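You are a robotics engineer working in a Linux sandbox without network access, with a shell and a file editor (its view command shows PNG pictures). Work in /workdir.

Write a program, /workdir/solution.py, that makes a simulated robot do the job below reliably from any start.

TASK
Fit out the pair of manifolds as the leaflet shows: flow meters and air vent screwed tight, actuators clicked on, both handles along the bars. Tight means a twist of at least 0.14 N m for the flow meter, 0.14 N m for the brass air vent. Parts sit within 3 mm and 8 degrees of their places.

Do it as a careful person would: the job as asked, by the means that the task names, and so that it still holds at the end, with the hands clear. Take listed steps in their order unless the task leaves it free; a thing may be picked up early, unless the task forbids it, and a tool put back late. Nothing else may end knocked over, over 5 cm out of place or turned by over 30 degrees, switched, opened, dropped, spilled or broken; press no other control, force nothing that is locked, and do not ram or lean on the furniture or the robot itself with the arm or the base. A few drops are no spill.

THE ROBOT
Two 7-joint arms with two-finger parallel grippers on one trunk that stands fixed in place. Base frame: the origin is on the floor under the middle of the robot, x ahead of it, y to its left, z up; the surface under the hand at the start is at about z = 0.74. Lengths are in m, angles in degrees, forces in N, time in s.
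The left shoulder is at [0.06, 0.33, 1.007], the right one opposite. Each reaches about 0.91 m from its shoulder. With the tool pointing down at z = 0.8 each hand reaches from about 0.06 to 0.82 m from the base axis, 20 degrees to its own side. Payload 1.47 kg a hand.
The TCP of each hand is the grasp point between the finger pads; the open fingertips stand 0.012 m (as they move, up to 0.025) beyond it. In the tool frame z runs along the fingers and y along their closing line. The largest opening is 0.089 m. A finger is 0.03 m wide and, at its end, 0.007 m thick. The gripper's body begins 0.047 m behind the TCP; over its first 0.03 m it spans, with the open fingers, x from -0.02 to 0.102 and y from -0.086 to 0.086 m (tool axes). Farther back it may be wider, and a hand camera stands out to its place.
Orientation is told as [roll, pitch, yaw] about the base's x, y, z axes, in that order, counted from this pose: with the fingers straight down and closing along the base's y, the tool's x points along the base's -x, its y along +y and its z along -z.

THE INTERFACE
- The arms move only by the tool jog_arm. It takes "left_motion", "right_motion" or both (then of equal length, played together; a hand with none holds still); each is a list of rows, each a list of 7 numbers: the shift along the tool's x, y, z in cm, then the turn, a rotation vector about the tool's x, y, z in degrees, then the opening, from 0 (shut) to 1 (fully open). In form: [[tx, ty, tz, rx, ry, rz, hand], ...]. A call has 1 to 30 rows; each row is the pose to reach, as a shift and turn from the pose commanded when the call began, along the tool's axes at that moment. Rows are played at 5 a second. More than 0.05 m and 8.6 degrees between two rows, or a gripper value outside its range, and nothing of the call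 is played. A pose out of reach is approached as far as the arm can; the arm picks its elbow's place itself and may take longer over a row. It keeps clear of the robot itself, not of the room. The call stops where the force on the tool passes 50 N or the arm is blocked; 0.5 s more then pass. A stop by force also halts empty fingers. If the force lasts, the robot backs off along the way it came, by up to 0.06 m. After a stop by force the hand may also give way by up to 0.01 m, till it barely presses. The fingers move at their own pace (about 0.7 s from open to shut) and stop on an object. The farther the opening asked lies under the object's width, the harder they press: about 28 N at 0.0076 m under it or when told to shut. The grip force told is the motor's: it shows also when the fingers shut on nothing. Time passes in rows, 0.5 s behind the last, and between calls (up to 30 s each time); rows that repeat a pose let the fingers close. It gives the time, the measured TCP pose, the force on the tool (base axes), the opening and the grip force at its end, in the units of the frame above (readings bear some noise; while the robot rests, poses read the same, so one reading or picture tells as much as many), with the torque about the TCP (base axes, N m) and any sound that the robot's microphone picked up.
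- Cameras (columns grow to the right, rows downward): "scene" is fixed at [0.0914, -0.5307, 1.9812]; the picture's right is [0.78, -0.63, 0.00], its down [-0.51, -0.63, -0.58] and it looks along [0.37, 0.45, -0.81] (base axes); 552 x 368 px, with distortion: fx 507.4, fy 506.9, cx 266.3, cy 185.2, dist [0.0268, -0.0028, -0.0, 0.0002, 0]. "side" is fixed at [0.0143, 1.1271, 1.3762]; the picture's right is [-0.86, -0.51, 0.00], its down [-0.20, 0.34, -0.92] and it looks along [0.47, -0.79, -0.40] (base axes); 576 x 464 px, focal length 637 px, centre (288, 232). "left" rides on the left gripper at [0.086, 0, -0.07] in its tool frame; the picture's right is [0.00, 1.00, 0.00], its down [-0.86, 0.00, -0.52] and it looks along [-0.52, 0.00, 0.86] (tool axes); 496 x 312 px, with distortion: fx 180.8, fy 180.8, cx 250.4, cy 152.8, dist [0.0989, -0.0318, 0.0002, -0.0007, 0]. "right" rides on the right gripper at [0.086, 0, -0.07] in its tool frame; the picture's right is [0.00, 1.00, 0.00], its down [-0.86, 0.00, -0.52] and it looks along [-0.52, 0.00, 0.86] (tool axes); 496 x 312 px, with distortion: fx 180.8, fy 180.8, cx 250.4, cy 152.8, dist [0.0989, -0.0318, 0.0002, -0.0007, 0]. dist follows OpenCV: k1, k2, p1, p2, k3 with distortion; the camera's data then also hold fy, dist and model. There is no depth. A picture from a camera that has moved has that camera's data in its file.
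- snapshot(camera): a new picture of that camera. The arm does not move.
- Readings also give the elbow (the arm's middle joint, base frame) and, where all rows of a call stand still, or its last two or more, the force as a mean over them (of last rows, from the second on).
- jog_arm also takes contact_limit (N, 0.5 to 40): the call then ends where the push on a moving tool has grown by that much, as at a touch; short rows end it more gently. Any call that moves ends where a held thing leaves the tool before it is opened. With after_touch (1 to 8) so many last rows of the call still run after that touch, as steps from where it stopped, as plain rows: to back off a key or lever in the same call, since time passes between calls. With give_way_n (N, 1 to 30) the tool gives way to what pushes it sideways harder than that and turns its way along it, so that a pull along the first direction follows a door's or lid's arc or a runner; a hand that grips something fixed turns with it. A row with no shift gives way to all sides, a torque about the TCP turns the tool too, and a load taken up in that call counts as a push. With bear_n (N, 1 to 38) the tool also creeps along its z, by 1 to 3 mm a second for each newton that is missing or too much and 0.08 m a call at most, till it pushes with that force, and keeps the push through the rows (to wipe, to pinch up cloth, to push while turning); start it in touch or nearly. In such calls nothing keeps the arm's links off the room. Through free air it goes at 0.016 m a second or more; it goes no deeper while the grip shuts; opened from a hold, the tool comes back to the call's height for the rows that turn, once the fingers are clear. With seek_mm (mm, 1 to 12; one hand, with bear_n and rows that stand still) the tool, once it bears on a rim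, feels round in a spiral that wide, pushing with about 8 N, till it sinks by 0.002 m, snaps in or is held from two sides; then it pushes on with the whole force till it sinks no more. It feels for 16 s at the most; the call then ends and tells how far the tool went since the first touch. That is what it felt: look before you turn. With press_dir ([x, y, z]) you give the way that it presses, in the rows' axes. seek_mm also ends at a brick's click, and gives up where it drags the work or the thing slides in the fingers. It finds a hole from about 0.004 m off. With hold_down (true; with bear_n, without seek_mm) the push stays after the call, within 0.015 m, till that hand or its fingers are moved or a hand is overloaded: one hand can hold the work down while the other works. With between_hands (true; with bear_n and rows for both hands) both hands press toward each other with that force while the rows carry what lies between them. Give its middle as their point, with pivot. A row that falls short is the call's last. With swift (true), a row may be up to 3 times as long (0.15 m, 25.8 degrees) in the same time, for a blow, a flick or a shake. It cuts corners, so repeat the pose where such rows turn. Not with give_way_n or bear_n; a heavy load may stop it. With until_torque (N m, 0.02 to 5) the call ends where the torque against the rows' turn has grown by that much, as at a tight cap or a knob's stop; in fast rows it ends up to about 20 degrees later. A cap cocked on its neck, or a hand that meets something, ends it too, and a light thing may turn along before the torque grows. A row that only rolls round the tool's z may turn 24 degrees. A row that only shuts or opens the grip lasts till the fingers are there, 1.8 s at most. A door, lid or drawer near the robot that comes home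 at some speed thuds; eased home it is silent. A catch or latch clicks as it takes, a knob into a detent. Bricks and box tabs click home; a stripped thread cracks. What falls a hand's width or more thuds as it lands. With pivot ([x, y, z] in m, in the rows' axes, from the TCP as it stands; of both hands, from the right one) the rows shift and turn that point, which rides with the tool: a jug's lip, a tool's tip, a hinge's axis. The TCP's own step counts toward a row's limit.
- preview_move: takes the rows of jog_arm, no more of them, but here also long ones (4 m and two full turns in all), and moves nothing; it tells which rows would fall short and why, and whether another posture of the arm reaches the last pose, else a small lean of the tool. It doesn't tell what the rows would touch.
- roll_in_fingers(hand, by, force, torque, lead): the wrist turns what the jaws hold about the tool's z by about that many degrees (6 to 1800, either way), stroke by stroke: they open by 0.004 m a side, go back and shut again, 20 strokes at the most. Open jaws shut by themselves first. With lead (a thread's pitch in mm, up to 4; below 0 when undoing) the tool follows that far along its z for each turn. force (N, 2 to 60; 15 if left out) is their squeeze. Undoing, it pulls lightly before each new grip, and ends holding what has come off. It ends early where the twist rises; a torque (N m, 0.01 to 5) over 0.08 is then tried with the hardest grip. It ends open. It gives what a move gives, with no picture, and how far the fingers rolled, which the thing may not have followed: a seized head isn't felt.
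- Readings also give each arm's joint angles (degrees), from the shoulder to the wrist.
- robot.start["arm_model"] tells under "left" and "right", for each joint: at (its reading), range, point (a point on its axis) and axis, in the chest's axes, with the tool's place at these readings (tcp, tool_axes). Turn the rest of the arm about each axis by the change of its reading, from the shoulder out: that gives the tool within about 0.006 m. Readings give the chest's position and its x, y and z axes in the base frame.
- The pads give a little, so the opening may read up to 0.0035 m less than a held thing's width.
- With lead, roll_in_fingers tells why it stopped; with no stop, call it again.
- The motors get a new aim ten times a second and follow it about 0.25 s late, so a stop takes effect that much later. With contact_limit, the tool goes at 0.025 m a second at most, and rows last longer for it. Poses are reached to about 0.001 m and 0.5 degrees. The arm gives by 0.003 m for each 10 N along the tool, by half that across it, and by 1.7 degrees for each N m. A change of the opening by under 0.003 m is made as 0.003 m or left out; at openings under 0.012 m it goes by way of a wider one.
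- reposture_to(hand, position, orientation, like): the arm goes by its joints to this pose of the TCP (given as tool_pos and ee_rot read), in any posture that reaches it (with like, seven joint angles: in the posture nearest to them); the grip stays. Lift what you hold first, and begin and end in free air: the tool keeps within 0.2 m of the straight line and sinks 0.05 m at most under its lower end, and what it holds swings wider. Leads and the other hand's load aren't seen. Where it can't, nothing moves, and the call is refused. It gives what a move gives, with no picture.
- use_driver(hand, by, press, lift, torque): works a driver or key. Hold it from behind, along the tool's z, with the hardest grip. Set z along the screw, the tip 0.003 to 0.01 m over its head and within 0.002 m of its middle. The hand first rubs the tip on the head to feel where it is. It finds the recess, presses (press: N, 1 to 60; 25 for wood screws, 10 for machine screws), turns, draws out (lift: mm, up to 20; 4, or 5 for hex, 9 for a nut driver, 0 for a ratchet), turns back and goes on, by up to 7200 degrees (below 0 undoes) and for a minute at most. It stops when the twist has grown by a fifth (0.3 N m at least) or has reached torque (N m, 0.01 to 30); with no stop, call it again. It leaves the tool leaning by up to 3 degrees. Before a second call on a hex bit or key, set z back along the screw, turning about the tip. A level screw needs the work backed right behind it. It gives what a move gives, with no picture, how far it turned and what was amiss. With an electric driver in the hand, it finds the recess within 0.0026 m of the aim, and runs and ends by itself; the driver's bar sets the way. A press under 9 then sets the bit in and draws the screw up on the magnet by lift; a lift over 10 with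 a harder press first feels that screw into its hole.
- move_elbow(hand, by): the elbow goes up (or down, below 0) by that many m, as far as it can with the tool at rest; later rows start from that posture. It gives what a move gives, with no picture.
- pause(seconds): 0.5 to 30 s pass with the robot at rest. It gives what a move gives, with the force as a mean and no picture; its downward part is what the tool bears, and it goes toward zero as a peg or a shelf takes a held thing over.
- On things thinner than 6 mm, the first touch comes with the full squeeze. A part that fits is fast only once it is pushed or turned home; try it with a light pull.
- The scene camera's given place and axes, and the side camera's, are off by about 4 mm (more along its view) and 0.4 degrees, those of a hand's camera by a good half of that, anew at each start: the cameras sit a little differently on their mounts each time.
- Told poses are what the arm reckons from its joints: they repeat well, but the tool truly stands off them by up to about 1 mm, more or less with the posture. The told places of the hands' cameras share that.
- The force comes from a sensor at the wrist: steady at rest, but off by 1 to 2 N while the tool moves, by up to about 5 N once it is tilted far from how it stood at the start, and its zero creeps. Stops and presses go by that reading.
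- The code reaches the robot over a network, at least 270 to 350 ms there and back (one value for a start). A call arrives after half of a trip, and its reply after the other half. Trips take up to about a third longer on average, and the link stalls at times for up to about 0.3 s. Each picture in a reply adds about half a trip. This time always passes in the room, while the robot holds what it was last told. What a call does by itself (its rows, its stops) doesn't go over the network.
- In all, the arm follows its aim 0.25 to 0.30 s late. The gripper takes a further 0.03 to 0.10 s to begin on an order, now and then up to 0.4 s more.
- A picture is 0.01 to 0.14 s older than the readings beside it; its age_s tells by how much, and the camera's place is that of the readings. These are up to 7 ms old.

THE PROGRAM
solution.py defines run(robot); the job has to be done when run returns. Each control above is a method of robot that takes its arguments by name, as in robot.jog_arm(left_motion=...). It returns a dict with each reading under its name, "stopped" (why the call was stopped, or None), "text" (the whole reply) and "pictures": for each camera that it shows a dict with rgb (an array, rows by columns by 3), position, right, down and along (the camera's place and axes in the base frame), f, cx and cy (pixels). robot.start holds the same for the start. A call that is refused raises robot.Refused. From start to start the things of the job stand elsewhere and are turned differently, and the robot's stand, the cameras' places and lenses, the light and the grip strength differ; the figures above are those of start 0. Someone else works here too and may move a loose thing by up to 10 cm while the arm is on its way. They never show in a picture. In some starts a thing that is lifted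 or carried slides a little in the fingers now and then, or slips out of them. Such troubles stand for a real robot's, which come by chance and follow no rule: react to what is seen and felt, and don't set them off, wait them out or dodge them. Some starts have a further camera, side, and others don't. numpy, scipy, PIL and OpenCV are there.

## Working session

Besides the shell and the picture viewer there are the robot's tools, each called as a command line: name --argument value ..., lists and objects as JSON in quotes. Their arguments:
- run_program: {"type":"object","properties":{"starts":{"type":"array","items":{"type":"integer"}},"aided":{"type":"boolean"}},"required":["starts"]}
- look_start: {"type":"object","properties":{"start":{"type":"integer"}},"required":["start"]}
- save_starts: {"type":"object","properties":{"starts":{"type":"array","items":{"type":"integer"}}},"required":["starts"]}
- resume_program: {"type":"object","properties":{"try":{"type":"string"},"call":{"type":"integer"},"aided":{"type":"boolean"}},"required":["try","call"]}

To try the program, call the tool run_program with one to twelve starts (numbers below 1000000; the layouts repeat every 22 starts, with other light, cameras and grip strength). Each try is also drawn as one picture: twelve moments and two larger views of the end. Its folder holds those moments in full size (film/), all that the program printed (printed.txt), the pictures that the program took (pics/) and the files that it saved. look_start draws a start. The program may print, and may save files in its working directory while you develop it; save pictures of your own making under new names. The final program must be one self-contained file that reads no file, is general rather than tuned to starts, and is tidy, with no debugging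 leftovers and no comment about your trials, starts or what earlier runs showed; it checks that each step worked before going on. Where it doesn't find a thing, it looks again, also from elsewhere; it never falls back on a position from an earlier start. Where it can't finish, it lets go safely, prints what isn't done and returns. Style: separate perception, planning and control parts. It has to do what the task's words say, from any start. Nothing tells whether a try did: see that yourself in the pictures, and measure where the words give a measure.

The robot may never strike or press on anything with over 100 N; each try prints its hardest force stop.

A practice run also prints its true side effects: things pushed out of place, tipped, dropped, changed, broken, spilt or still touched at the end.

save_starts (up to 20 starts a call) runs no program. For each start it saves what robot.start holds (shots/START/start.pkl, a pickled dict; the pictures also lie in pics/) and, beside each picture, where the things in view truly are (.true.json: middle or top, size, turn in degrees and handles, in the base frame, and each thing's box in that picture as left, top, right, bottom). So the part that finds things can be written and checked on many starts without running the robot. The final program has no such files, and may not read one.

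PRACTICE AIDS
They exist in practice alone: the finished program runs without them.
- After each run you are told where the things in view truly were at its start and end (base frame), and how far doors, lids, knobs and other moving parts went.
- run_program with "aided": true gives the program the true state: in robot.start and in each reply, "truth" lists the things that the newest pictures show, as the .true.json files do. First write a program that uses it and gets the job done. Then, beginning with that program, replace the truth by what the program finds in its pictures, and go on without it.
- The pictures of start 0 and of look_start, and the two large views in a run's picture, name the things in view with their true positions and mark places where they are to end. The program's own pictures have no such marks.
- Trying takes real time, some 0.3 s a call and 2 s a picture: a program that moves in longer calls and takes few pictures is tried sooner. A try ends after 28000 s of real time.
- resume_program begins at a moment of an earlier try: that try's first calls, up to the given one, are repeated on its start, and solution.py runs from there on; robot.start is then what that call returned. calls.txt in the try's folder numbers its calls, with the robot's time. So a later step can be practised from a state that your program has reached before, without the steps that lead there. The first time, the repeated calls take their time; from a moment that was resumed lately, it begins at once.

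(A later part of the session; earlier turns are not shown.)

```bash
cd /workdir && ls && wc -l dev/src/*.py && cat dev/src/00_head.py dev/src/10_solids.py dev/src/15_models.py
```

```text
dev
pics
runs
shots
solution.py
start0
v
   89 dev/src/00_head.py
  158 dev/src/10_solids.py
  136 dev/src/15_models.py
   47 dev/src/17_slots.py
  180 dev/src/20_view.py
   81 dev/src/25_manifold.py
  128 dev/src/30_sketch.py
  139 dev/src/35_scene.py
   39 dev/src/38_closeups.py
  110 dev/src/40_reach.py
  225 dev/src/45_plan.py
  203 dev/src/50_arm.py
  264 dev/src/60_job.py
 1799 total
"""Fit out a pair of heating manifolds as their leaflet shows.

The file has five parts: shapes (what the things look like), perception,
planning, control and the job itself. Lengths are in metres and angles in
degrees unless a name says otherwise.
"""
from dataclasses import dataclass, field, replace
from functools import cached_property, lru_cache
from itertools import product

import cv2
import numpy as np
from scipy.ndimage import map_coordinates
from scipy.optimize import least_squares
from scipy.spatial.transform import Rotation

MM = 0.001
TABLE_Z = 0.74
UP = np.array([0.0, 0.0, 1.0])
TOOL_DOWN = np.diag([-1.0, 1.0, -1.0])


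def turn_about(vector):
    """Rotation matrix of a rotation vector."""
    return cv2.Rodrigues(np.radians(np.asarray(vector, float)))[0]


def turn(axis, degrees):
    """Rotation matrix about the coordinate axis x, y or z."""
    return turn_about([degrees * (axis == name) for name in "xyz"])


def turn_vector(matrix):
    return Rotation.from_matrix(matrix).as_rotvec(degrees=True)


def wrap(degrees, period=360.0):
    """The equivalent angle that lies nearest to zero."""
    return (degrees + period / 2) % period - period / 2


def bearing(vector):
    """Direction of a vector seen from above."""
    return float(np.degrees(np.arctan2(vector[1], vector[0])))


@dataclass(frozen=True)
class Pose:
    """A rigid placement: an origin and a matrix whose columns are the axes."""
    at: np.ndarray
    axes: np.ndarray = field(default_factory=lambda: np.eye(3))

    @staticmethod
    def upright(x, y, z, yaw=0.0):
        return Pose(np.array([x, y, z], float), turn("z", yaw))

    def apply(self, points):
        return np.asarray(points) @ self.axes.T + self.at

    def local(self, points):
        return (np.asarray(points) - self.at) @ self.axes

    def __matmul__(self, other):
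        return Pose(self.apply(other.at), self.axes @ other.axes)

    def inverse(self):
        return Pose(-self.at @ self.axes, self.axes.T)

    def moved(self, shift):
        return Pose(self.at + np.asarray(shift), self.axes)

    def spun(self, rotation, about):
        """This pose after a rotation about a point, both in the outer frame."""
        return Pose(about + rotation @ (self.at - about), rotation @ self.axes)

    def raised(self, height):
        return self.moved(UP * height)

    @property
    def yaw(self):
        return bearing(self.axes[:, 0])

    @property
    def tilt(self):
        return float(np.degrees(np.arccos(np.clip(self.axes[2, 2], -1, 1))))


ORIGIN = Pose(np.zeros(3))


# ======================================================================
# Shapes
# ======================================================================

CORNERS = np.array(list(product((-1.0, 1.0), repeat=3)))


def slab_span(origin, direction, half):
    """Ray parameters between which a coordinate lies within half of zero."""
    direction = np.where(np.abs(direction) < 1e-12, 1e-12, direction)
    a, b = (-half - origin) / direction, (half - origin) / direction
    return np.minimum(a, b), np.maximum(a, b)


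def circle_span(origin, directions, radius):
    """Ray parameters between which rays are within radius of the z axis."""
    a = (directions[:, :2] ** 2).sum(1) + 1e-18
    b = directions[:, :2] @ origin[:2]
    disc = b * b - a * (origin[:2] @ origin[:2] - radius ** 2)
    root = np.sqrt(np.maximum(disc, 0))
    return (np.where(disc > 0, (-b - root) / a, np.inf),
            np.where(disc > 0, (-b + root) / a, -np.inf))


def circle(radius, z, step):
    angle = np.linspace(0, 2 * np.pi, max(8, int(2 * np.pi * radius / step)), endpoint=False)
    return np.c_[radius * np.cos(angle), radius * np.sin(angle), np.full_like(angle, z)]


class Tube:
    """A cylinder along z, possibly bored. Sizes are given in millimetres.

    edges names the outlines that are crisp enough to measure by: t for the
    top rim, b for the bottom rim, s for the sides and i for the bore's rim.
    """

    def __init__(self, radius, z0, z1, colour, edges="", bore=0.0, at=(0, 0)):
        self.half = np.array([radius, radius, (z1 - z0) / 2]) * MM
        self.pose = Pose(np.array([at[0], at[1], (z0 + z1) / 2]) * MM)
        self.bore, self.colour, self.edges = bore * MM, colour, edges

    def first_hit(self, origin, directions, grow=0.0):
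        origin = origin - self.pose.at
        near, far = slab_span(origin[2], directions[:, 2], self.half[2] + grow)
        enter, leave = circle_span(origin, directions, self.half[0] + grow)
        near, far = np.maximum(near, enter), np.minimum(far, leave)
        if self.bore:
            enter, leave = circle_span(origin, directions, self.bore - grow)
            near = np.where((enter <= near) & (near < leave), leave, near)
        return np.where((near < far) & (far > 0), near, np.inf)

    def distance(self, points):
        points = points - self.pose.at
        out = np.hypot(points[..., 0], points[..., 1]) - self.half[0]
        up = np.abs(points[..., 2]) - self.half[2]
        return np.hypot(np.maximum(out, 0), np.maximum(up, 0)) + np.minimum(np.maximum(out, up), 0)

    def outline(self, eye, step):
        """Points on the measurable outlines and the outlines' directions there."""
        radius, _, top = self.half
        points, tangents = [np.zeros((0, 3))], [np.zeros((0, 3))]
        for key, size, z in (("t", radius, top), ("b", radius, -top), ("i", self.bore, top)):
            if key in self.edges:
                points.append(circle(size, z, step))
                tangents.append(np.cross(UP, points[-1]) / size)
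        eye = eye - self.pose.at
        away = np.hypot(eye[0], eye[1])
        if "s" in self.edges and away > radius * 1.2:
            z = np.arange(step / 2 - top, top, step)
            for side in (-1, 1):
                angle = np.arctan2(eye[1], eye[0]) + side * np.arccos(radius / away)
                points.append(np.c_[np.tile(radius * np.array([np.cos(angle), np.sin(angle)]), (len(z), 1)), z])
                tangents.append(np.tile(UP, (len(z), 1)))
        return np.vstack(points) + self.pose.at, np.vstack(tangents)

    def surface(self, step):
        """Points that cover the wall."""
        radius, _, top = self.half
        levels = np.linspace(-top, top, int(np.ceil(2 * top / step)) + 1)
        return np.vstack([circle(radius, z, step) for z in levels]) + self.pose.at


class Box:
    """A box between limits given in millimetres, pitched or rolled about its middle.

    edges is t to measure by the top face's outline and a for all edges.
    """

    def __init__(self, xs, ys, zs, colour, edges="", pitch=0.0, roll=0.0):
        limits = np.sort(np.array([xs, ys, zs], float), axis=1) * MM
        self.half = (limits[:, 1] - limits[:, 0]) / 2
        self.pose = Pose(limits.mean(1), turn_about([roll, pitch, 0]))
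        self.colour, self.edges = colour, edges

    def first_hit(self, origin, directions, grow=0.0):
        near, far = slab_span(self.pose.local(origin), directions @ self.pose.axes, self.half + grow)
        near, far = near.max(1), far.min(1)
        return np.where((near < far) & (far > 0), near, np.inf)

    def distance(self, points):
        out = np.abs(self.pose.local(points)) - self.half
        return np.linalg.norm(np.maximum(out, 0), axis=-1) + np.minimum(out.max(-1), 0)

    def outline(self, eye, step):
        """Points on the measurable edges and the edges' directions there."""
        points, tangents = [np.zeros((0, 3))], [np.zeros((0, 3))]
        for axis, signs in product(range(3), product((-1.0, 1.0), repeat=2)):
            middle = np.insert(signs, axis, 0) * self.half
            if self.edges == "a" or middle[2] > 0:
                count = max(1, int(2 * self.half[axis] / step))
                run = ((np.arange(count) + 0.5) / count * 2 - 1) * self.half[axis]
                points.append(middle + np.outer(run, np.eye(3)[axis]))
                tangents.append(np.tile(np.eye(3)[axis], (count, 1)))
        return self.pose.apply(np.vstack(points)), np.vstack(tangents) @ self.pose.axes.T

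    def surface(self, step):
        """Points that cover the faces."""
        runs = [np.linspace(-h, h, int(np.ceil(2 * h / step)) + 1) for h in self.half]
        grid = np.stack(np.meshgrid(*runs, indexing="ij"), -1).reshape(-1, 3)
        return self.pose.apply(grid[(np.abs(grid) >= self.half - 1e-9).any(1)])


@dataclass(frozen=True)
class Body:
    """Solids at a pose."""
    solids: list
    pose: Pose

    def hits(self, eye, directions, grow=0.0):
        """For each solid and ray, the ray parameter of the first hit."""
        eye, directions = self.pose.local(eye), directions @ self.pose.axes
        return np.array([solid.first_hit(eye, directions, grow) for solid in self.solids])

    def hides(self, eye, points, grow):
        return (self.hits(eye, points - eye, grow) < 1).any(0)

    def distance(self, points):
        points = self.pose.local(points)
        return np.min([solid.distance(points) for solid in self.solids], axis=0)

    def outline(self, eye, step):
        """Unhidden outline points and their directions, in the body's frame."""
        parts = [solid.outline(self.pose.local(eye), step) for solid in self.solids if solid.edges]
        points, tangents = (np.vstack(column) for column in zip(*parts))
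        seen = ~self.hides(eye, self.pose.apply(points), -0.3 * MM)
        return points[seen], tangents[seen]

    def corners(self):
        """The corners of boxes round the solids."""
        return self.pose.apply(np.vstack([solid.pose.apply(CORNERS * solid.half) for solid in self.solids]))

    def surface(self, step):
        return self.pose.apply(np.vstack([solid.surface(step) for solid in self.solids]))

    def pieces(self):
        return [Body([solid], self.pose) for solid in self.solids]



OPEN = 0.0887


def tip_reach(opening):
    """How far the fingertips stand beyond the TCP; they swing on a parallel linkage."""
    return float(np.sqrt(0.055 ** 2 - (opening / 2 - 0.0089) ** 2)) - 0.03004


def finger_solids(opening):
    """The fingers and their links in the tool frame."""
    gap, tip, solids = opening / 2 / MM, tip_reach(opening) / MM, []
    knuckle = np.array([gap + 12, tip - 47])
    elbow = np.array([np.interp(gap, (0, 24, 44), (45, 66, 79)), np.interp(gap, (0, 24, 44), (-43, -52, -66))])
    (y, z), length = (knuckle + elbow) / 2, np.linalg.norm(elbow - knuckle) / 2
    for side in (-1, 1):
        solids += [Box((-15.5, 15.5), (side * gap, side * (gap + 7)), (tip - 40, tip), "dark"),
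                   Box((-7.5, 7.5), (side * gap, side * (gap + 13.5)), (tip - 40, tip - 8), "dark"),
                   Box((-13, 13), (side * (gap + 3), side * (gap + 18)), (tip - 54, tip - 39), "dark"),
                   Box((-13, 13), (side * (gap / 2 + 6), side * (22 + 0.8 * gap)), (-50, tip - 54), "dark"),
                   Box((-6.5, 6.5), (side * (y - length), side * (y + length + 4)), (z - 7, z + 7), "dark",
                       roll=side * bearing(elbow - knuckle)),
                   Box((-6.5, 6.5), (side * 45, side * (elbow[0] + 6)), (elbow[1] - 22, elbow[1] + 2), "dark")]
    return solids


CAMERA = Pose(np.array([85.5, 0.0, -70.4]) * MM, turn("y", -31.13) @ turn("z", 90))
PALM = Box((-22, 28), (-50, 50), (-60, -47), "pale")
WRIST = [*(Box((-13.5 + 0.16 * z, 24 - 0.1 * z), (-50.5, 50.5), (z, z + 18), "pale") for z in range(-150, -77, 18)),
         Tube(38, -180, -150, "pale"),
         Tube(50, -300, -180, "pale"),
         Box((-56, -25), (-16, 16), (-118, -82), "dark"),
         Box((30, 90), (-6, 6), (-111, -99), "dark", pitch=-30),
         Box((79.5, 103.5), (-12, 12), (-92.5, -68.5), "dark", pitch=-31)]

FLOW_X, RETURN_X = 50, -50
CIRCUIT_YS = (90, 30, -30, -90)
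POCKET_Y, VENT_Y, STEM_Y = -150, -210, 160
BAR_TOPS = {FLOW_X: 92.5, RETURN_X: 67.5}
PORT_TOP, SEAT_TOP, POCKET_HEIGHT, STEM_HEIGHT, BOARD_TOP = 107.0, 90.3, 14.0, 25.3, 12.5


def manifold_solids():
    """The two bars on their board. The origin lies on the table amid the circuits; y runs along the bars."""
    solids = [Box((-94, 94), (-237, 207), (0, BOARD_TOP), "wood")]
    solids += [Tube(4, BOARD_TOP, 14.8, "pale", "t", at=(x, y)) for x in (-82.2, 82.2) for y in (195.5, -225)]
    for y in (*CIRCUIT_YS, VENT_Y):
        solids += [Tube(13.8, BAR_TOPS[FLOW_X], PORT_TOP, "brass", "tsb", 9.5, (FLOW_X, y)),
                   Tube(9.6, BAR_TOPS[FLOW_X], PORT_TOP - 1.4, None, "i", 8.67, (FLOW_X, y))]
    for y in CIRCUIT_YS:
        solids += [Tube(11.9, 80, SEAT_TOP, "brass", "ts", at=(RETURN_X, y)),
                   Tube(1.86, SEAT_TOP, 95.4, "pale", "t", at=(RETURN_X, y)),
                   Tube(15.8, 74, 78.2, "pale", "t", at=(RETURN_X, y)),
                   Tube(17, 67, 74, "brass", at=(RETURN_X, y))]
    for x, end, colour in ((FLOW_X, -228, "red"), (RETURN_X, -168, "blue")):
        top = BAR_TOPS[x]
        solids += [Box((x - 16, x + 16), (end, 188), (top - 33, top - 0.5), "pale"),
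                   Box((x - 13, x + 13), (end - 8, end), (top - 30, top - 3), "brass"),
                   Box((x - 19, x + 19), (104, 117), (top - 36, top + 3), colour),
                   Box((x - 20, x + 20), (178, 194), (top - 35, top + 2), "pale"),
                   *(Box((x - 20, x + 20), (y - 8, y + 8), (BOARD_TOP, top - 33), None) for y in (125, -120)),
                   Tube(11, top - 2, top + 15, "pale", at=(x, STEM_Y)),
                   Box((x - 4.5, x + 4.5), (STEM_Y - 4.5, STEM_Y + 4.5), (top + 15.3, top + STEM_HEIGHT), "brass", "a"),
                   Tube(9.92, top, top + POCKET_HEIGHT, "brass", "tsib", 4.5, (x, POCKET_Y))]
    return solids


MANIFOLD = manifold_solids()
LEAFLET_STAND = [Box((146, 390), (-254, 223), (72, 90), "wood", "t"),
                 Box((156, 380), (-224, -186), (0, 72), "wood"),
                 Box((156, 380), (155, 193), (0, 72), "wood"),
                 Box((235.7, 241.7), (-226, 196), (73, 379), None, pitch=28)]
RACK_TOP, RACK_HOLE = 22.0, 11.5
NEEDLE = 67.5
RACK = [Box((-125, 125), (-65, 65), (0, RACK_TOP), "wood", "t")]


@dataclass(frozen=True, eq=False)
class Kind:
    """A sort of part. Its frame has the origin at its foot and z along its axis.

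    colour is the colour that it is found by, width what the jaws read on it
    and band the heights between which they may take it. rests are the turns
    in which it can lie once it has fallen. It looks the same again after a
    turn by period about its axis; 0 stands for a round part.
    """
    name: str
    count: int
    solids: list
    colour: str
    width: float
    band: tuple
    rests: tuple
    period: float = 0.0
    racked: bool = False

    @cached_property
    def points(self):
        return Body(self.solids, ORIGIN).surface(6 * MM)

    @cached_property
    def mark(self):
        """The middle of its largest piece in its colour."""
        return max((s for s in self.solids if s.colour == self.colour), key=lambda s: s.half.prod()).pose.at


def thermometer(colour):
    solids = [Tube(3.5, 0, 14, "pale"), Tube(21, 14, 27, colour, "sb"), Tube(17.3, 26, 27.6, "pale", "t")]
    return Kind(f"{colour} thermometer", 1, solids, colour, 42 * MM, (15 * MM, 27 * MM),
                (("y", 39), ("y", 90), ("y", 180)), period=360.0, racked=True)


def handle(colour):
    wings = [Box((side * 8, side * 28), (-3.2, 3.2), (6.5, 21), colour, "a", pitch=-side * 25) for side in (-1, 1)]
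    return Kind(f"{colour} handle", 1, [Box((-10, 10), (-10, 10), (0, 16), colour, "a"), *wings],
                colour, 20 * MM, (0, 16 * MM), (("x", 90), ("x", 180), ("y", 30)), period=180.0)


FLOW_METER = Kind("flow meter", 4,
                  [Tube(7.5, 0, 12, "brass"), Tube(14.2, 12, 19.5, "brass"), Tube(12.3, 19.5, 39, "dark", "ts"),
                   Tube(7.85, 39, 66.5, "pale", "ts")],
                  "dark", 24.5 * MM, (20.5 * MM, 40 * MM), (("y", 93),), racked=True)
VENT = Kind("air vent", 1,
            [Tube(7.5, 0, 12, "brass", "s"), Tube(12, 12, 21, "brass"), Tube(15.7, 21, 56.6, "brass", "tsb"),
             Tube(10, 56.6, 60, "brass"), Tube(4.9, 60, 67, "dark", "ts")],
            "brass", 31.6 * MM, (24 * MM, 56 * MM), (("y", 90),), racked=True)
RING = Kind("lock ring", 4, [Tube(16.6, 0, 14.5, "red", "tsbi", 12.6)], "red", 32.8 * MM, (0, 15 * MM), (("y", 90),))
ACTUATOR = Kind("actuator", 4,
                [Tube(18, 0, 17.2, None), Tube(21, 17.2, 47.8, "pale", "sb"), Tube(19, 47.8, 51, "pale"),
                 Tube(11, 48, 52.2, "blue", "t")],
                "blue", 41.5 * MM, (19 * MM, 47 * MM), (("y", 90), ("y", 180)))
BLUE_THERMOMETER, RED_THERMOMETER = thermometer("blue"), thermometer("red")
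BLUE_HANDLE, RED_HANDLE = handle("blue"), handle("red")
KINDS = (FLOW_METER, VENT, RING, ACTUATOR, BLUE_THERMOMETER, RED_THERMOMETER, BLUE_HANDLE, RED_HANDLE)
```

```bash
cd /workdir && cat dev/src/40_reach.py dev/src/45_plan.py
```

```text
# ======================================================================
# Planning
# ======================================================================

ROW_SHIFT, ROW_TURN = 40 * MM, 8.3
STRETCH = (0.25, 0.628)
TWIST_RANGE, TWIST_BIAS = 169, 19


def attitude(heading, lean):
    """Tool axes with the camera on the side of the heading and the fingers leaning that way."""
    return turn("z", heading) @ turn("y", -lean) @ np.diag([1.0, -1.0, -1.0])


def swing_and_heading(axes):
    """Split tool axes into the rotation vector that tilts an upright tool and that tool's heading."""
    x, y, z = axes[:, 2]
    out = np.hypot(x, y)
    swing = np.array([y, -x, 0]) / max(out, 1e-9) * np.degrees(np.arctan2(out, -z))
    return swing, bearing(turn_about(-swing) @ axes[:, 0])


def arc(start, axis, first, last):
    """Poses, a row apart, between two angles clockwise of a pose about the vertical through a point."""
    count = max(1, int(np.ceil(abs(last - first) / ROW_TURN)))
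    return [start.spun(turn("z", -angle), axis) for angle in np.linspace(first, last, count + 1)[1:]]


class Reach:
    """Where one arm can put its tool. side is 1 for the left arm and -1 for the right one."""

    def __init__(self, shoulder):
        self.shoulder, self.side = shoulder, np.sign(shoulder[1])

    def azimuth(self, point):
        return bearing(point - self.shoulder)

    def twist(self, point, heading):
        """How far the wrist is wound. It goes farther toward the other arm, where the elbow swings out to help."""
        return wrap(heading - self.azimuth(point) + self.side * TWIST_BIAS) - self.side * TWIST_BIAS

    def stretch(self, tool):
        """The distance from the shoulder to the wrist."""
        pointing = tool.axes[:, 2]
        flange = tool.at - 0.247 * pointing - self.shoulder
        across = flange - (flange @ pointing) * pointing
        return np.linalg.norm(flange - 0.076 * across / np.linalg.norm(across))

    def strain(self, tool, slack=0.0):
        """A cost that grows toward the limits of the joints and is infinite beyond them."""
        stretch = self.stretch(tool) - slack
        if not STRETCH[0] < stretch < STRETCH[1]:
            return np.inf
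        swing, heading = swing_and_heading(tool.axes)
        twist = self.twist(tool.at, heading)
        if abs(twist + self.side * TWIST_BIAS) > TWIST_RANGE - np.linalg.norm(swing) / 2 + slack / MM:
            return np.inf
        return (twist / 150) ** 2 + ramp(stretch, 0.59, STRETCH[1]) ** 2

    def inward(self, tool, distance):
        """A pose drawn level toward the shoulder."""
        return tool.moved(-distance * turn("z", self.azimuth(tool.at))[:, 0])

    def within(self, tool):
        """A pose, drawn in as far as it takes to reach it."""
        return self.inward(tool, 1.2 * max(0.0, self.stretch(tool) - STRETCH[1] + 5 * MM))

    def glide(self, start, goal, step=ROW_SHIFT):
        """Poses in a straight line, a row apart, along which the wrist does not wind up."""
        ends = []
        for tool in (start, goal):
            swing, heading = swing_and_heading(tool.axes)
            ends.append(np.r_[tool.at, swing, self.azimuth(tool.at) + self.twist(tool.at, heading)])
        change = ends[1] - ends[0]
        count = max(np.linalg.norm(change[:3]) / step, (np.linalg.norm(change[3:6]) + abs(change[6])) / ROW_TURN, 1)
        return [Pose(values[:3], turn_about(values[3:6]) @ attitude(values[6], 0))
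                for values in np.linspace(*ends, int(np.ceil(count)) + 1)[1:]]


@lru_cache(maxsize=32)
def hand_cloud(opening):
    """Points that cover the hand, in the tool frame."""
    return np.vstack([Body([solid], ORIGIN).surface(6 * MM if solid.colour == "dark" else 9 * MM)
                      for solid in (*finger_solids(opening), PALM, *WRIST)])


class Room:
    """The distance to the nearest body, kept on a grid for quick tests of clearance."""
    STEP, FAR = 4 * MM, 24 * MM
    LOW, HIGH = np.array([0.28, -0.72, TABLE_Z]), np.array([1.08, 0.82, 1.18])

    def __init__(self, bodies, base=None):
        shape = ((self.HIGH - self.LOW) / self.STEP).astype(int)
        self.grid = base.grid.copy() if base else np.full(shape, self.FAR, np.float32)
        for piece in (piece for body in bodies for piece in body.pieces()):
            corners = piece.corners()
            low, high = (np.clip((limit - self.LOW) / self.STEP + 1, 0, shape).astype(int)
                         for limit in (corners.min(0) - self.FAR, corners.max(0) + self.FAR))
            window = tuple(slice(a, b) for a, b in zip(low, high))
            nodes = np.moveaxis(np.mgrid[window], 0, -1) * self.STEP + self.LOW
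            self.grid[window] = np.minimum(self.grid[window], piece.distance(nodes))

    def clearance(self, cloud, tool, floor=TABLE_Z + 1.5 * MM):
        """The least gap between the bodies and a cloud at a pose; nil if it reaches below the floor."""
        points = tool.apply(cloud)
        if points[:, 2].min() < floor:
            return 0.0
        return map_coordinates(self.grid, ((points - self.LOW) / self.STEP).T, order=1, mode="nearest").min()


PLAY = 9 * MM
TIGHT, ROOMY, TRAVEL_GAP = 2 * MM, 10 * MM, 15 * MM
OVER_PARTS = TABLE_Z + 0.09
HOVER = 25 * MM
LEANS = (10, 20, 30, 40, 50, 60, 70)
TURN_STEP = 15
FIRST_TURN = 45


class Mishap(Exception):
    """A step cannot be done, or did not go as planned."""


class Dropped(Mishap):
    def __init__(self, kind):
        super().__init__(f"the {kind.name} slipped out of the fingers")


@dataclass(frozen=True)
class Grip:
    """A way to take a part.

    lean and spin are the tool's lean and heading in the part's frame, rise is
    how far up its band the pads begin and shift how far ahead they stand.
    """
    kind: Kind
    lean: float
    shift: float
    rise: float
    spin: float

    @cached_property
    def tool(self):
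        """The tool's pose in the part's frame."""
        axes, lean, way = attitude(self.spin, self.lean), np.radians(abs(self.lean)), np.copysign(1, self.lean)
        inset = (np.interp(abs(self.lean), (0, 25), (15.5, 8)) * np.cos(lean) - 7 * np.sin(lean)) * MM
        corner = turn("z", self.spin) @ [self.shift - way * inset, 0, self.kind.band[0] + self.rise]
        return Pose(corner - axes @ [-way * 15.5 * MM, 0, tip_reach(self.kind.width)], axes)

    @property
    def cost(self):
        return abs(self.lean) / 20 + (self.lean < 0) / 2 + (self.rise + abs(self.shift)) / (8 * MM)


@lru_cache(maxsize=None)
def grips(kind):
    stances = [*product(LEANS, [0]), *product((-10, -7.5, -5, -2.5, 0), (0, 4 * MM, 8 * MM))]
    rises = [rise for rise in np.array([2.5, 7, 13, 20]) * MM if rise < np.ptp(kind.band) - 7 * MM]
    spins = range(0, 360, 180 if kind.period == 180 else TURN_STEP)
    return [Grip(kind, *stance, *more) for stance in stances for more in product(rises, spins)]


@dataclass(frozen=True)
class Fetch:
    """Which hand takes which part and how. The last back metres of its way run along the fingers."""
    hand: str
    part: Part
    grip: Grip
    back: float

    def way(self):
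        """The tool's poses from the grip to where the fingertips are over all loose parts."""
        tool = self.part.pose @ self.grip.tool
        drawn = tool.moved(-self.back * tool.axes[:, 2])
        lowest = drawn.apply(hand_cloud(self.grip.kind.width))[:, 2].min()
        level = max(OVER_PARTS, self.part.body.corners()[:, 2].max() + 15 * MM) + 3 * MM
        return [tool, *[drawn] * bool(self.back), drawn.raised(level - lowest)]


def clamped(kind, held):
    """A part's pose in the tool frame once the jaws have squared it and brought it to their middle."""
    middle = held.apply([0, 0, np.mean(kind.band)])
    if kind.period == 180:
        square = np.cross(held.axes[:, 1], [0, np.sign(held.axes[1, 1]), 0])
    else:
        square = np.cross(held.axes[:, 2], [0, -held.axes[1, 2], 0])
    return held.spun(turn_about(np.degrees(square)), middle).moved([0, -middle[1], 0])


def cheapest(options, *costs):
    """The option with the least sum of the costs, and that sum. Later costs are reckoned only where they matter."""
    best, least = None, np.inf
    for total, option in sorted(((costs[0](option), option) for option in options), key=lambda pair: pair[0]):
        for cost in costs[1:]:
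            if total < least:
                total += cost(option)
        if total < least:
            best, least = option, total
    return best, least


def crowding(room, opening, way):
    """A cost that grows as a hand passes closer to things on a way that only shifts it; infinite if too close."""
    gap = ROOMY
    for start, end in zip(way, way[1:]):
        for shift in np.linspace(0, end.at - start.at, 2 + int(np.linalg.norm(end.at - start.at) / (14 * MM))):
            gap = min(gap, room.clearance(hand_cloud(opening), start.moved(shift)))
            if gap < TIGHT:
                return np.inf
    return 5 * ((ROOMY - gap) / (ROOMY - TIGHT)) ** 2


class Planner:
    """Chooses hands, grips and ways that the arms can reach and that keep clear of the scene."""

    def __init__(self, scene, reaches):
        self.scene, self.reaches = scene, reaches
        self.fixed = Room(scene.furniture()[:2])

    def room(self, without=None):
        return Room(self.scene.bodies(without)[2:], self.fixed)

    def column(self, hand, room, opening, tool, height):
        """The cost of bringing a hand straight down to a pose from a height above it."""
        way = [tool, tool.raised(height)]
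        strain = max(map(self.reaches[hand].strain, way))
        return strain if np.isinf(strain) else strain + crowding(room, opening, way)

    def seating(self, hand, slot, held, room):
        """The best turn of a held part in its slot, and its cost."""
        kind, height = slot.kind, slot.top - slot.rest + HOVER
        rest = (self.scene.manifold @ slot.place).raised(slot.rest)

        @lru_cache(maxsize=None)
        def cost(angle):
            tool = rest @ Pose.upright(0, 0, 0, angle) @ held.inverse()
            return self.column(hand, room, kind.width + PLAY, tool, height)

        first_turn = range(0, FIRST_TURN + 1, TURN_STEP) if slot.fastening == "thread" else (0,)
        return cheapest(range(0, 360, int(kind.period) or TURN_STEP),
                        lambda angle: max(cost((angle - back) % 360) for back in first_turn))

    def fetch(self, slot, parts):
        """The best way to take one of some parts so that it can go straight into a slot."""
        slot_room = self.room(slot.base and slot.base.part)
        rooms = lru_cache(maxsize=None)(self.room)

        @lru_cache(maxsize=None)
        def seating_cost(hand, grip):
            return self.seating(hand, slot, grip.tool.inverse(), slot_room)[1]

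        options = [Fetch(hand, part, grip, back) for hand, part, grip in product(self.reaches, parts, grips(slot.kind))
                   for back in (0, 45 * MM)[:1 + (grip.lean > 0)]]
        best, _ = cheapest(
            options,
            lambda f: f.grip.cost + bool(f.back) / 2 + (f.part.pose.at[1] * self.reaches[f.hand].side < -0.1),
            lambda f: self.reaches[f.hand].strain(f.part.pose @ f.grip.tool),
            lambda f: seating_cost(f.hand, f.grip if slot.kind.period else replace(f.grip, spin=0)),
            lambda f: self.reaches[f.hand].strain(f.way()[-1]) / 10,
            lambda f: crowding(rooms(f.part), slot.kind.width + PLAY, f.way()))
        if best is None:
            raise Mishap(f"there is no way to take the {slot.kind.name}")
        return best

    def allows(self, fetch, planned):
        """Whether a fetch still holds good now that its part, planned at some pose, has been measured anew."""
        change, way = planned.inverse() @ fetch.part.pose, fetch.way()
        return (np.linalg.norm(change.at) < 12 * MM and np.linalg.norm(turn_vector(change.axes)) < 12
                and self.reaches[fetch.hand].strain(way[0], 3 * MM) < np.inf
                and crowding(self.room(fetch.part), fetch.part.kind.width + PLAY, way) < np.inf)

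    def stance(self, slot, busy):
        """The hand, the tool's pose and the clockwise sweep with which to screw a part in."""
        room, rest = self.room(slot.part), (self.scene.manifold @ slot.place).raised(slot.rest)

        @lru_cache(maxsize=None)
        def cost(hand, grip):
            return self.column(hand, room, slot.kind.width + PLAY, rest @ grip.tool, 0.06)

        def sweep_cost(option):
            hand, grip, sweep = option
            return max(cost(hand, replace(grip, spin=(grip.spin - back) % 360)) for back in range(0, sweep + 1, TURN_STEP))

        options = product(self.reaches, grips(slot.kind), (45, 60, 75, 90, 105))
        best, _ = cheapest(options, lambda o: (o[0] != busy) + o[1].cost + 400 / o[2], sweep_cost)
        if best is None:
            raise Mishap(f"there is no room to turn the {slot.name}")
        return best[0], rest @ best[1].tool, best[2]

    def pressing(self, part, busy):
        """The hand and the tool's pose with which the shut fingertips rest on a part's top."""
        room = self.room(part)
        top = np.array([*part.pose.at[:2], part.body.corners()[:, 2].max()])

        def tool(heading, lean):
            axes = attitude(heading, lean)
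            return Pose(top - axes @ [-15.5 * MM * (lean > 0), 0, tip_reach(0)], axes)

        best, _ = cheapest(product(self.reaches, range(0, 360, TURN_STEP), (0, 10, 20, 30)),
                           lambda o: (o[0] != busy) + o[2] / 8,
                           lambda o: self.column(o[0], room, 0.0, tool(*o[1:]), HOVER))
        if best is None:
            raise Mishap(f"there is no room to press on the {part.kind.name}")
        return best[0], tool(*best[1:])

    def viewpoint(self, hand, target, aside, lean, distance):
        """A free pose from which a hand's camera sees a target, with its heading turned aside from the arm's."""
        reach, room = self.reaches[hand], self.room()
        axes = attitude(reach.azimuth(target) + aside, lean)
        tool = reach.within(Pose(target - axes @ CAMERA.apply([0, 0, distance]), axes))
        for back in np.arange(0, 0.3, 0.02):
            pose = reach.inward(tool, back).raised(back / 3)
            if reach.strain(pose) < np.inf and room.clearance(hand_cloud(OPEN), pose, OVER_PARTS) > TRAVEL_GAP + 4 * MM:
                return pose
        raise Mishap("there is no room to look from")

    def route(self, hand, start, goal, cloud):
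        """Corners of a free way between two poses: straight up, across and straight down."""
        reach, room = self.reaches[hand], self.room()

        def free(a, b, gap, floor):
            return all(reach.strain(pose, 4 * MM) < np.inf and room.clearance(cloud, pose, floor) > gap
                       for pose in reach.glide(a, b, 15 * MM))

        for level, detour in product(np.arange(0.85, 1.12, 0.03), (0.0, 0.08, 0.16)):
            out, over = (reach.within(end.raised(level - end.at[2])) if end.at[2] < level - MM else end
                         for end in (start, goal))
            middle = reach.glide(out, over, 5 * MM)
            across = [out, *[reach.within(reach.inward(middle[len(middle) // 2], detour))] * bool(detour), over]
            if (all(free(a, b, TRAVEL_GAP, OVER_PARTS) for a, b in zip([out, *across], across))
                    and all(free(end, above, 0.5 * MM, TABLE_Z) for end, above in ((start, out), (goal, over)))):
                return [corner for corner in across if corner is not start and corner is not goal] + [goal]
        raise Mishap("there is no free way")
```

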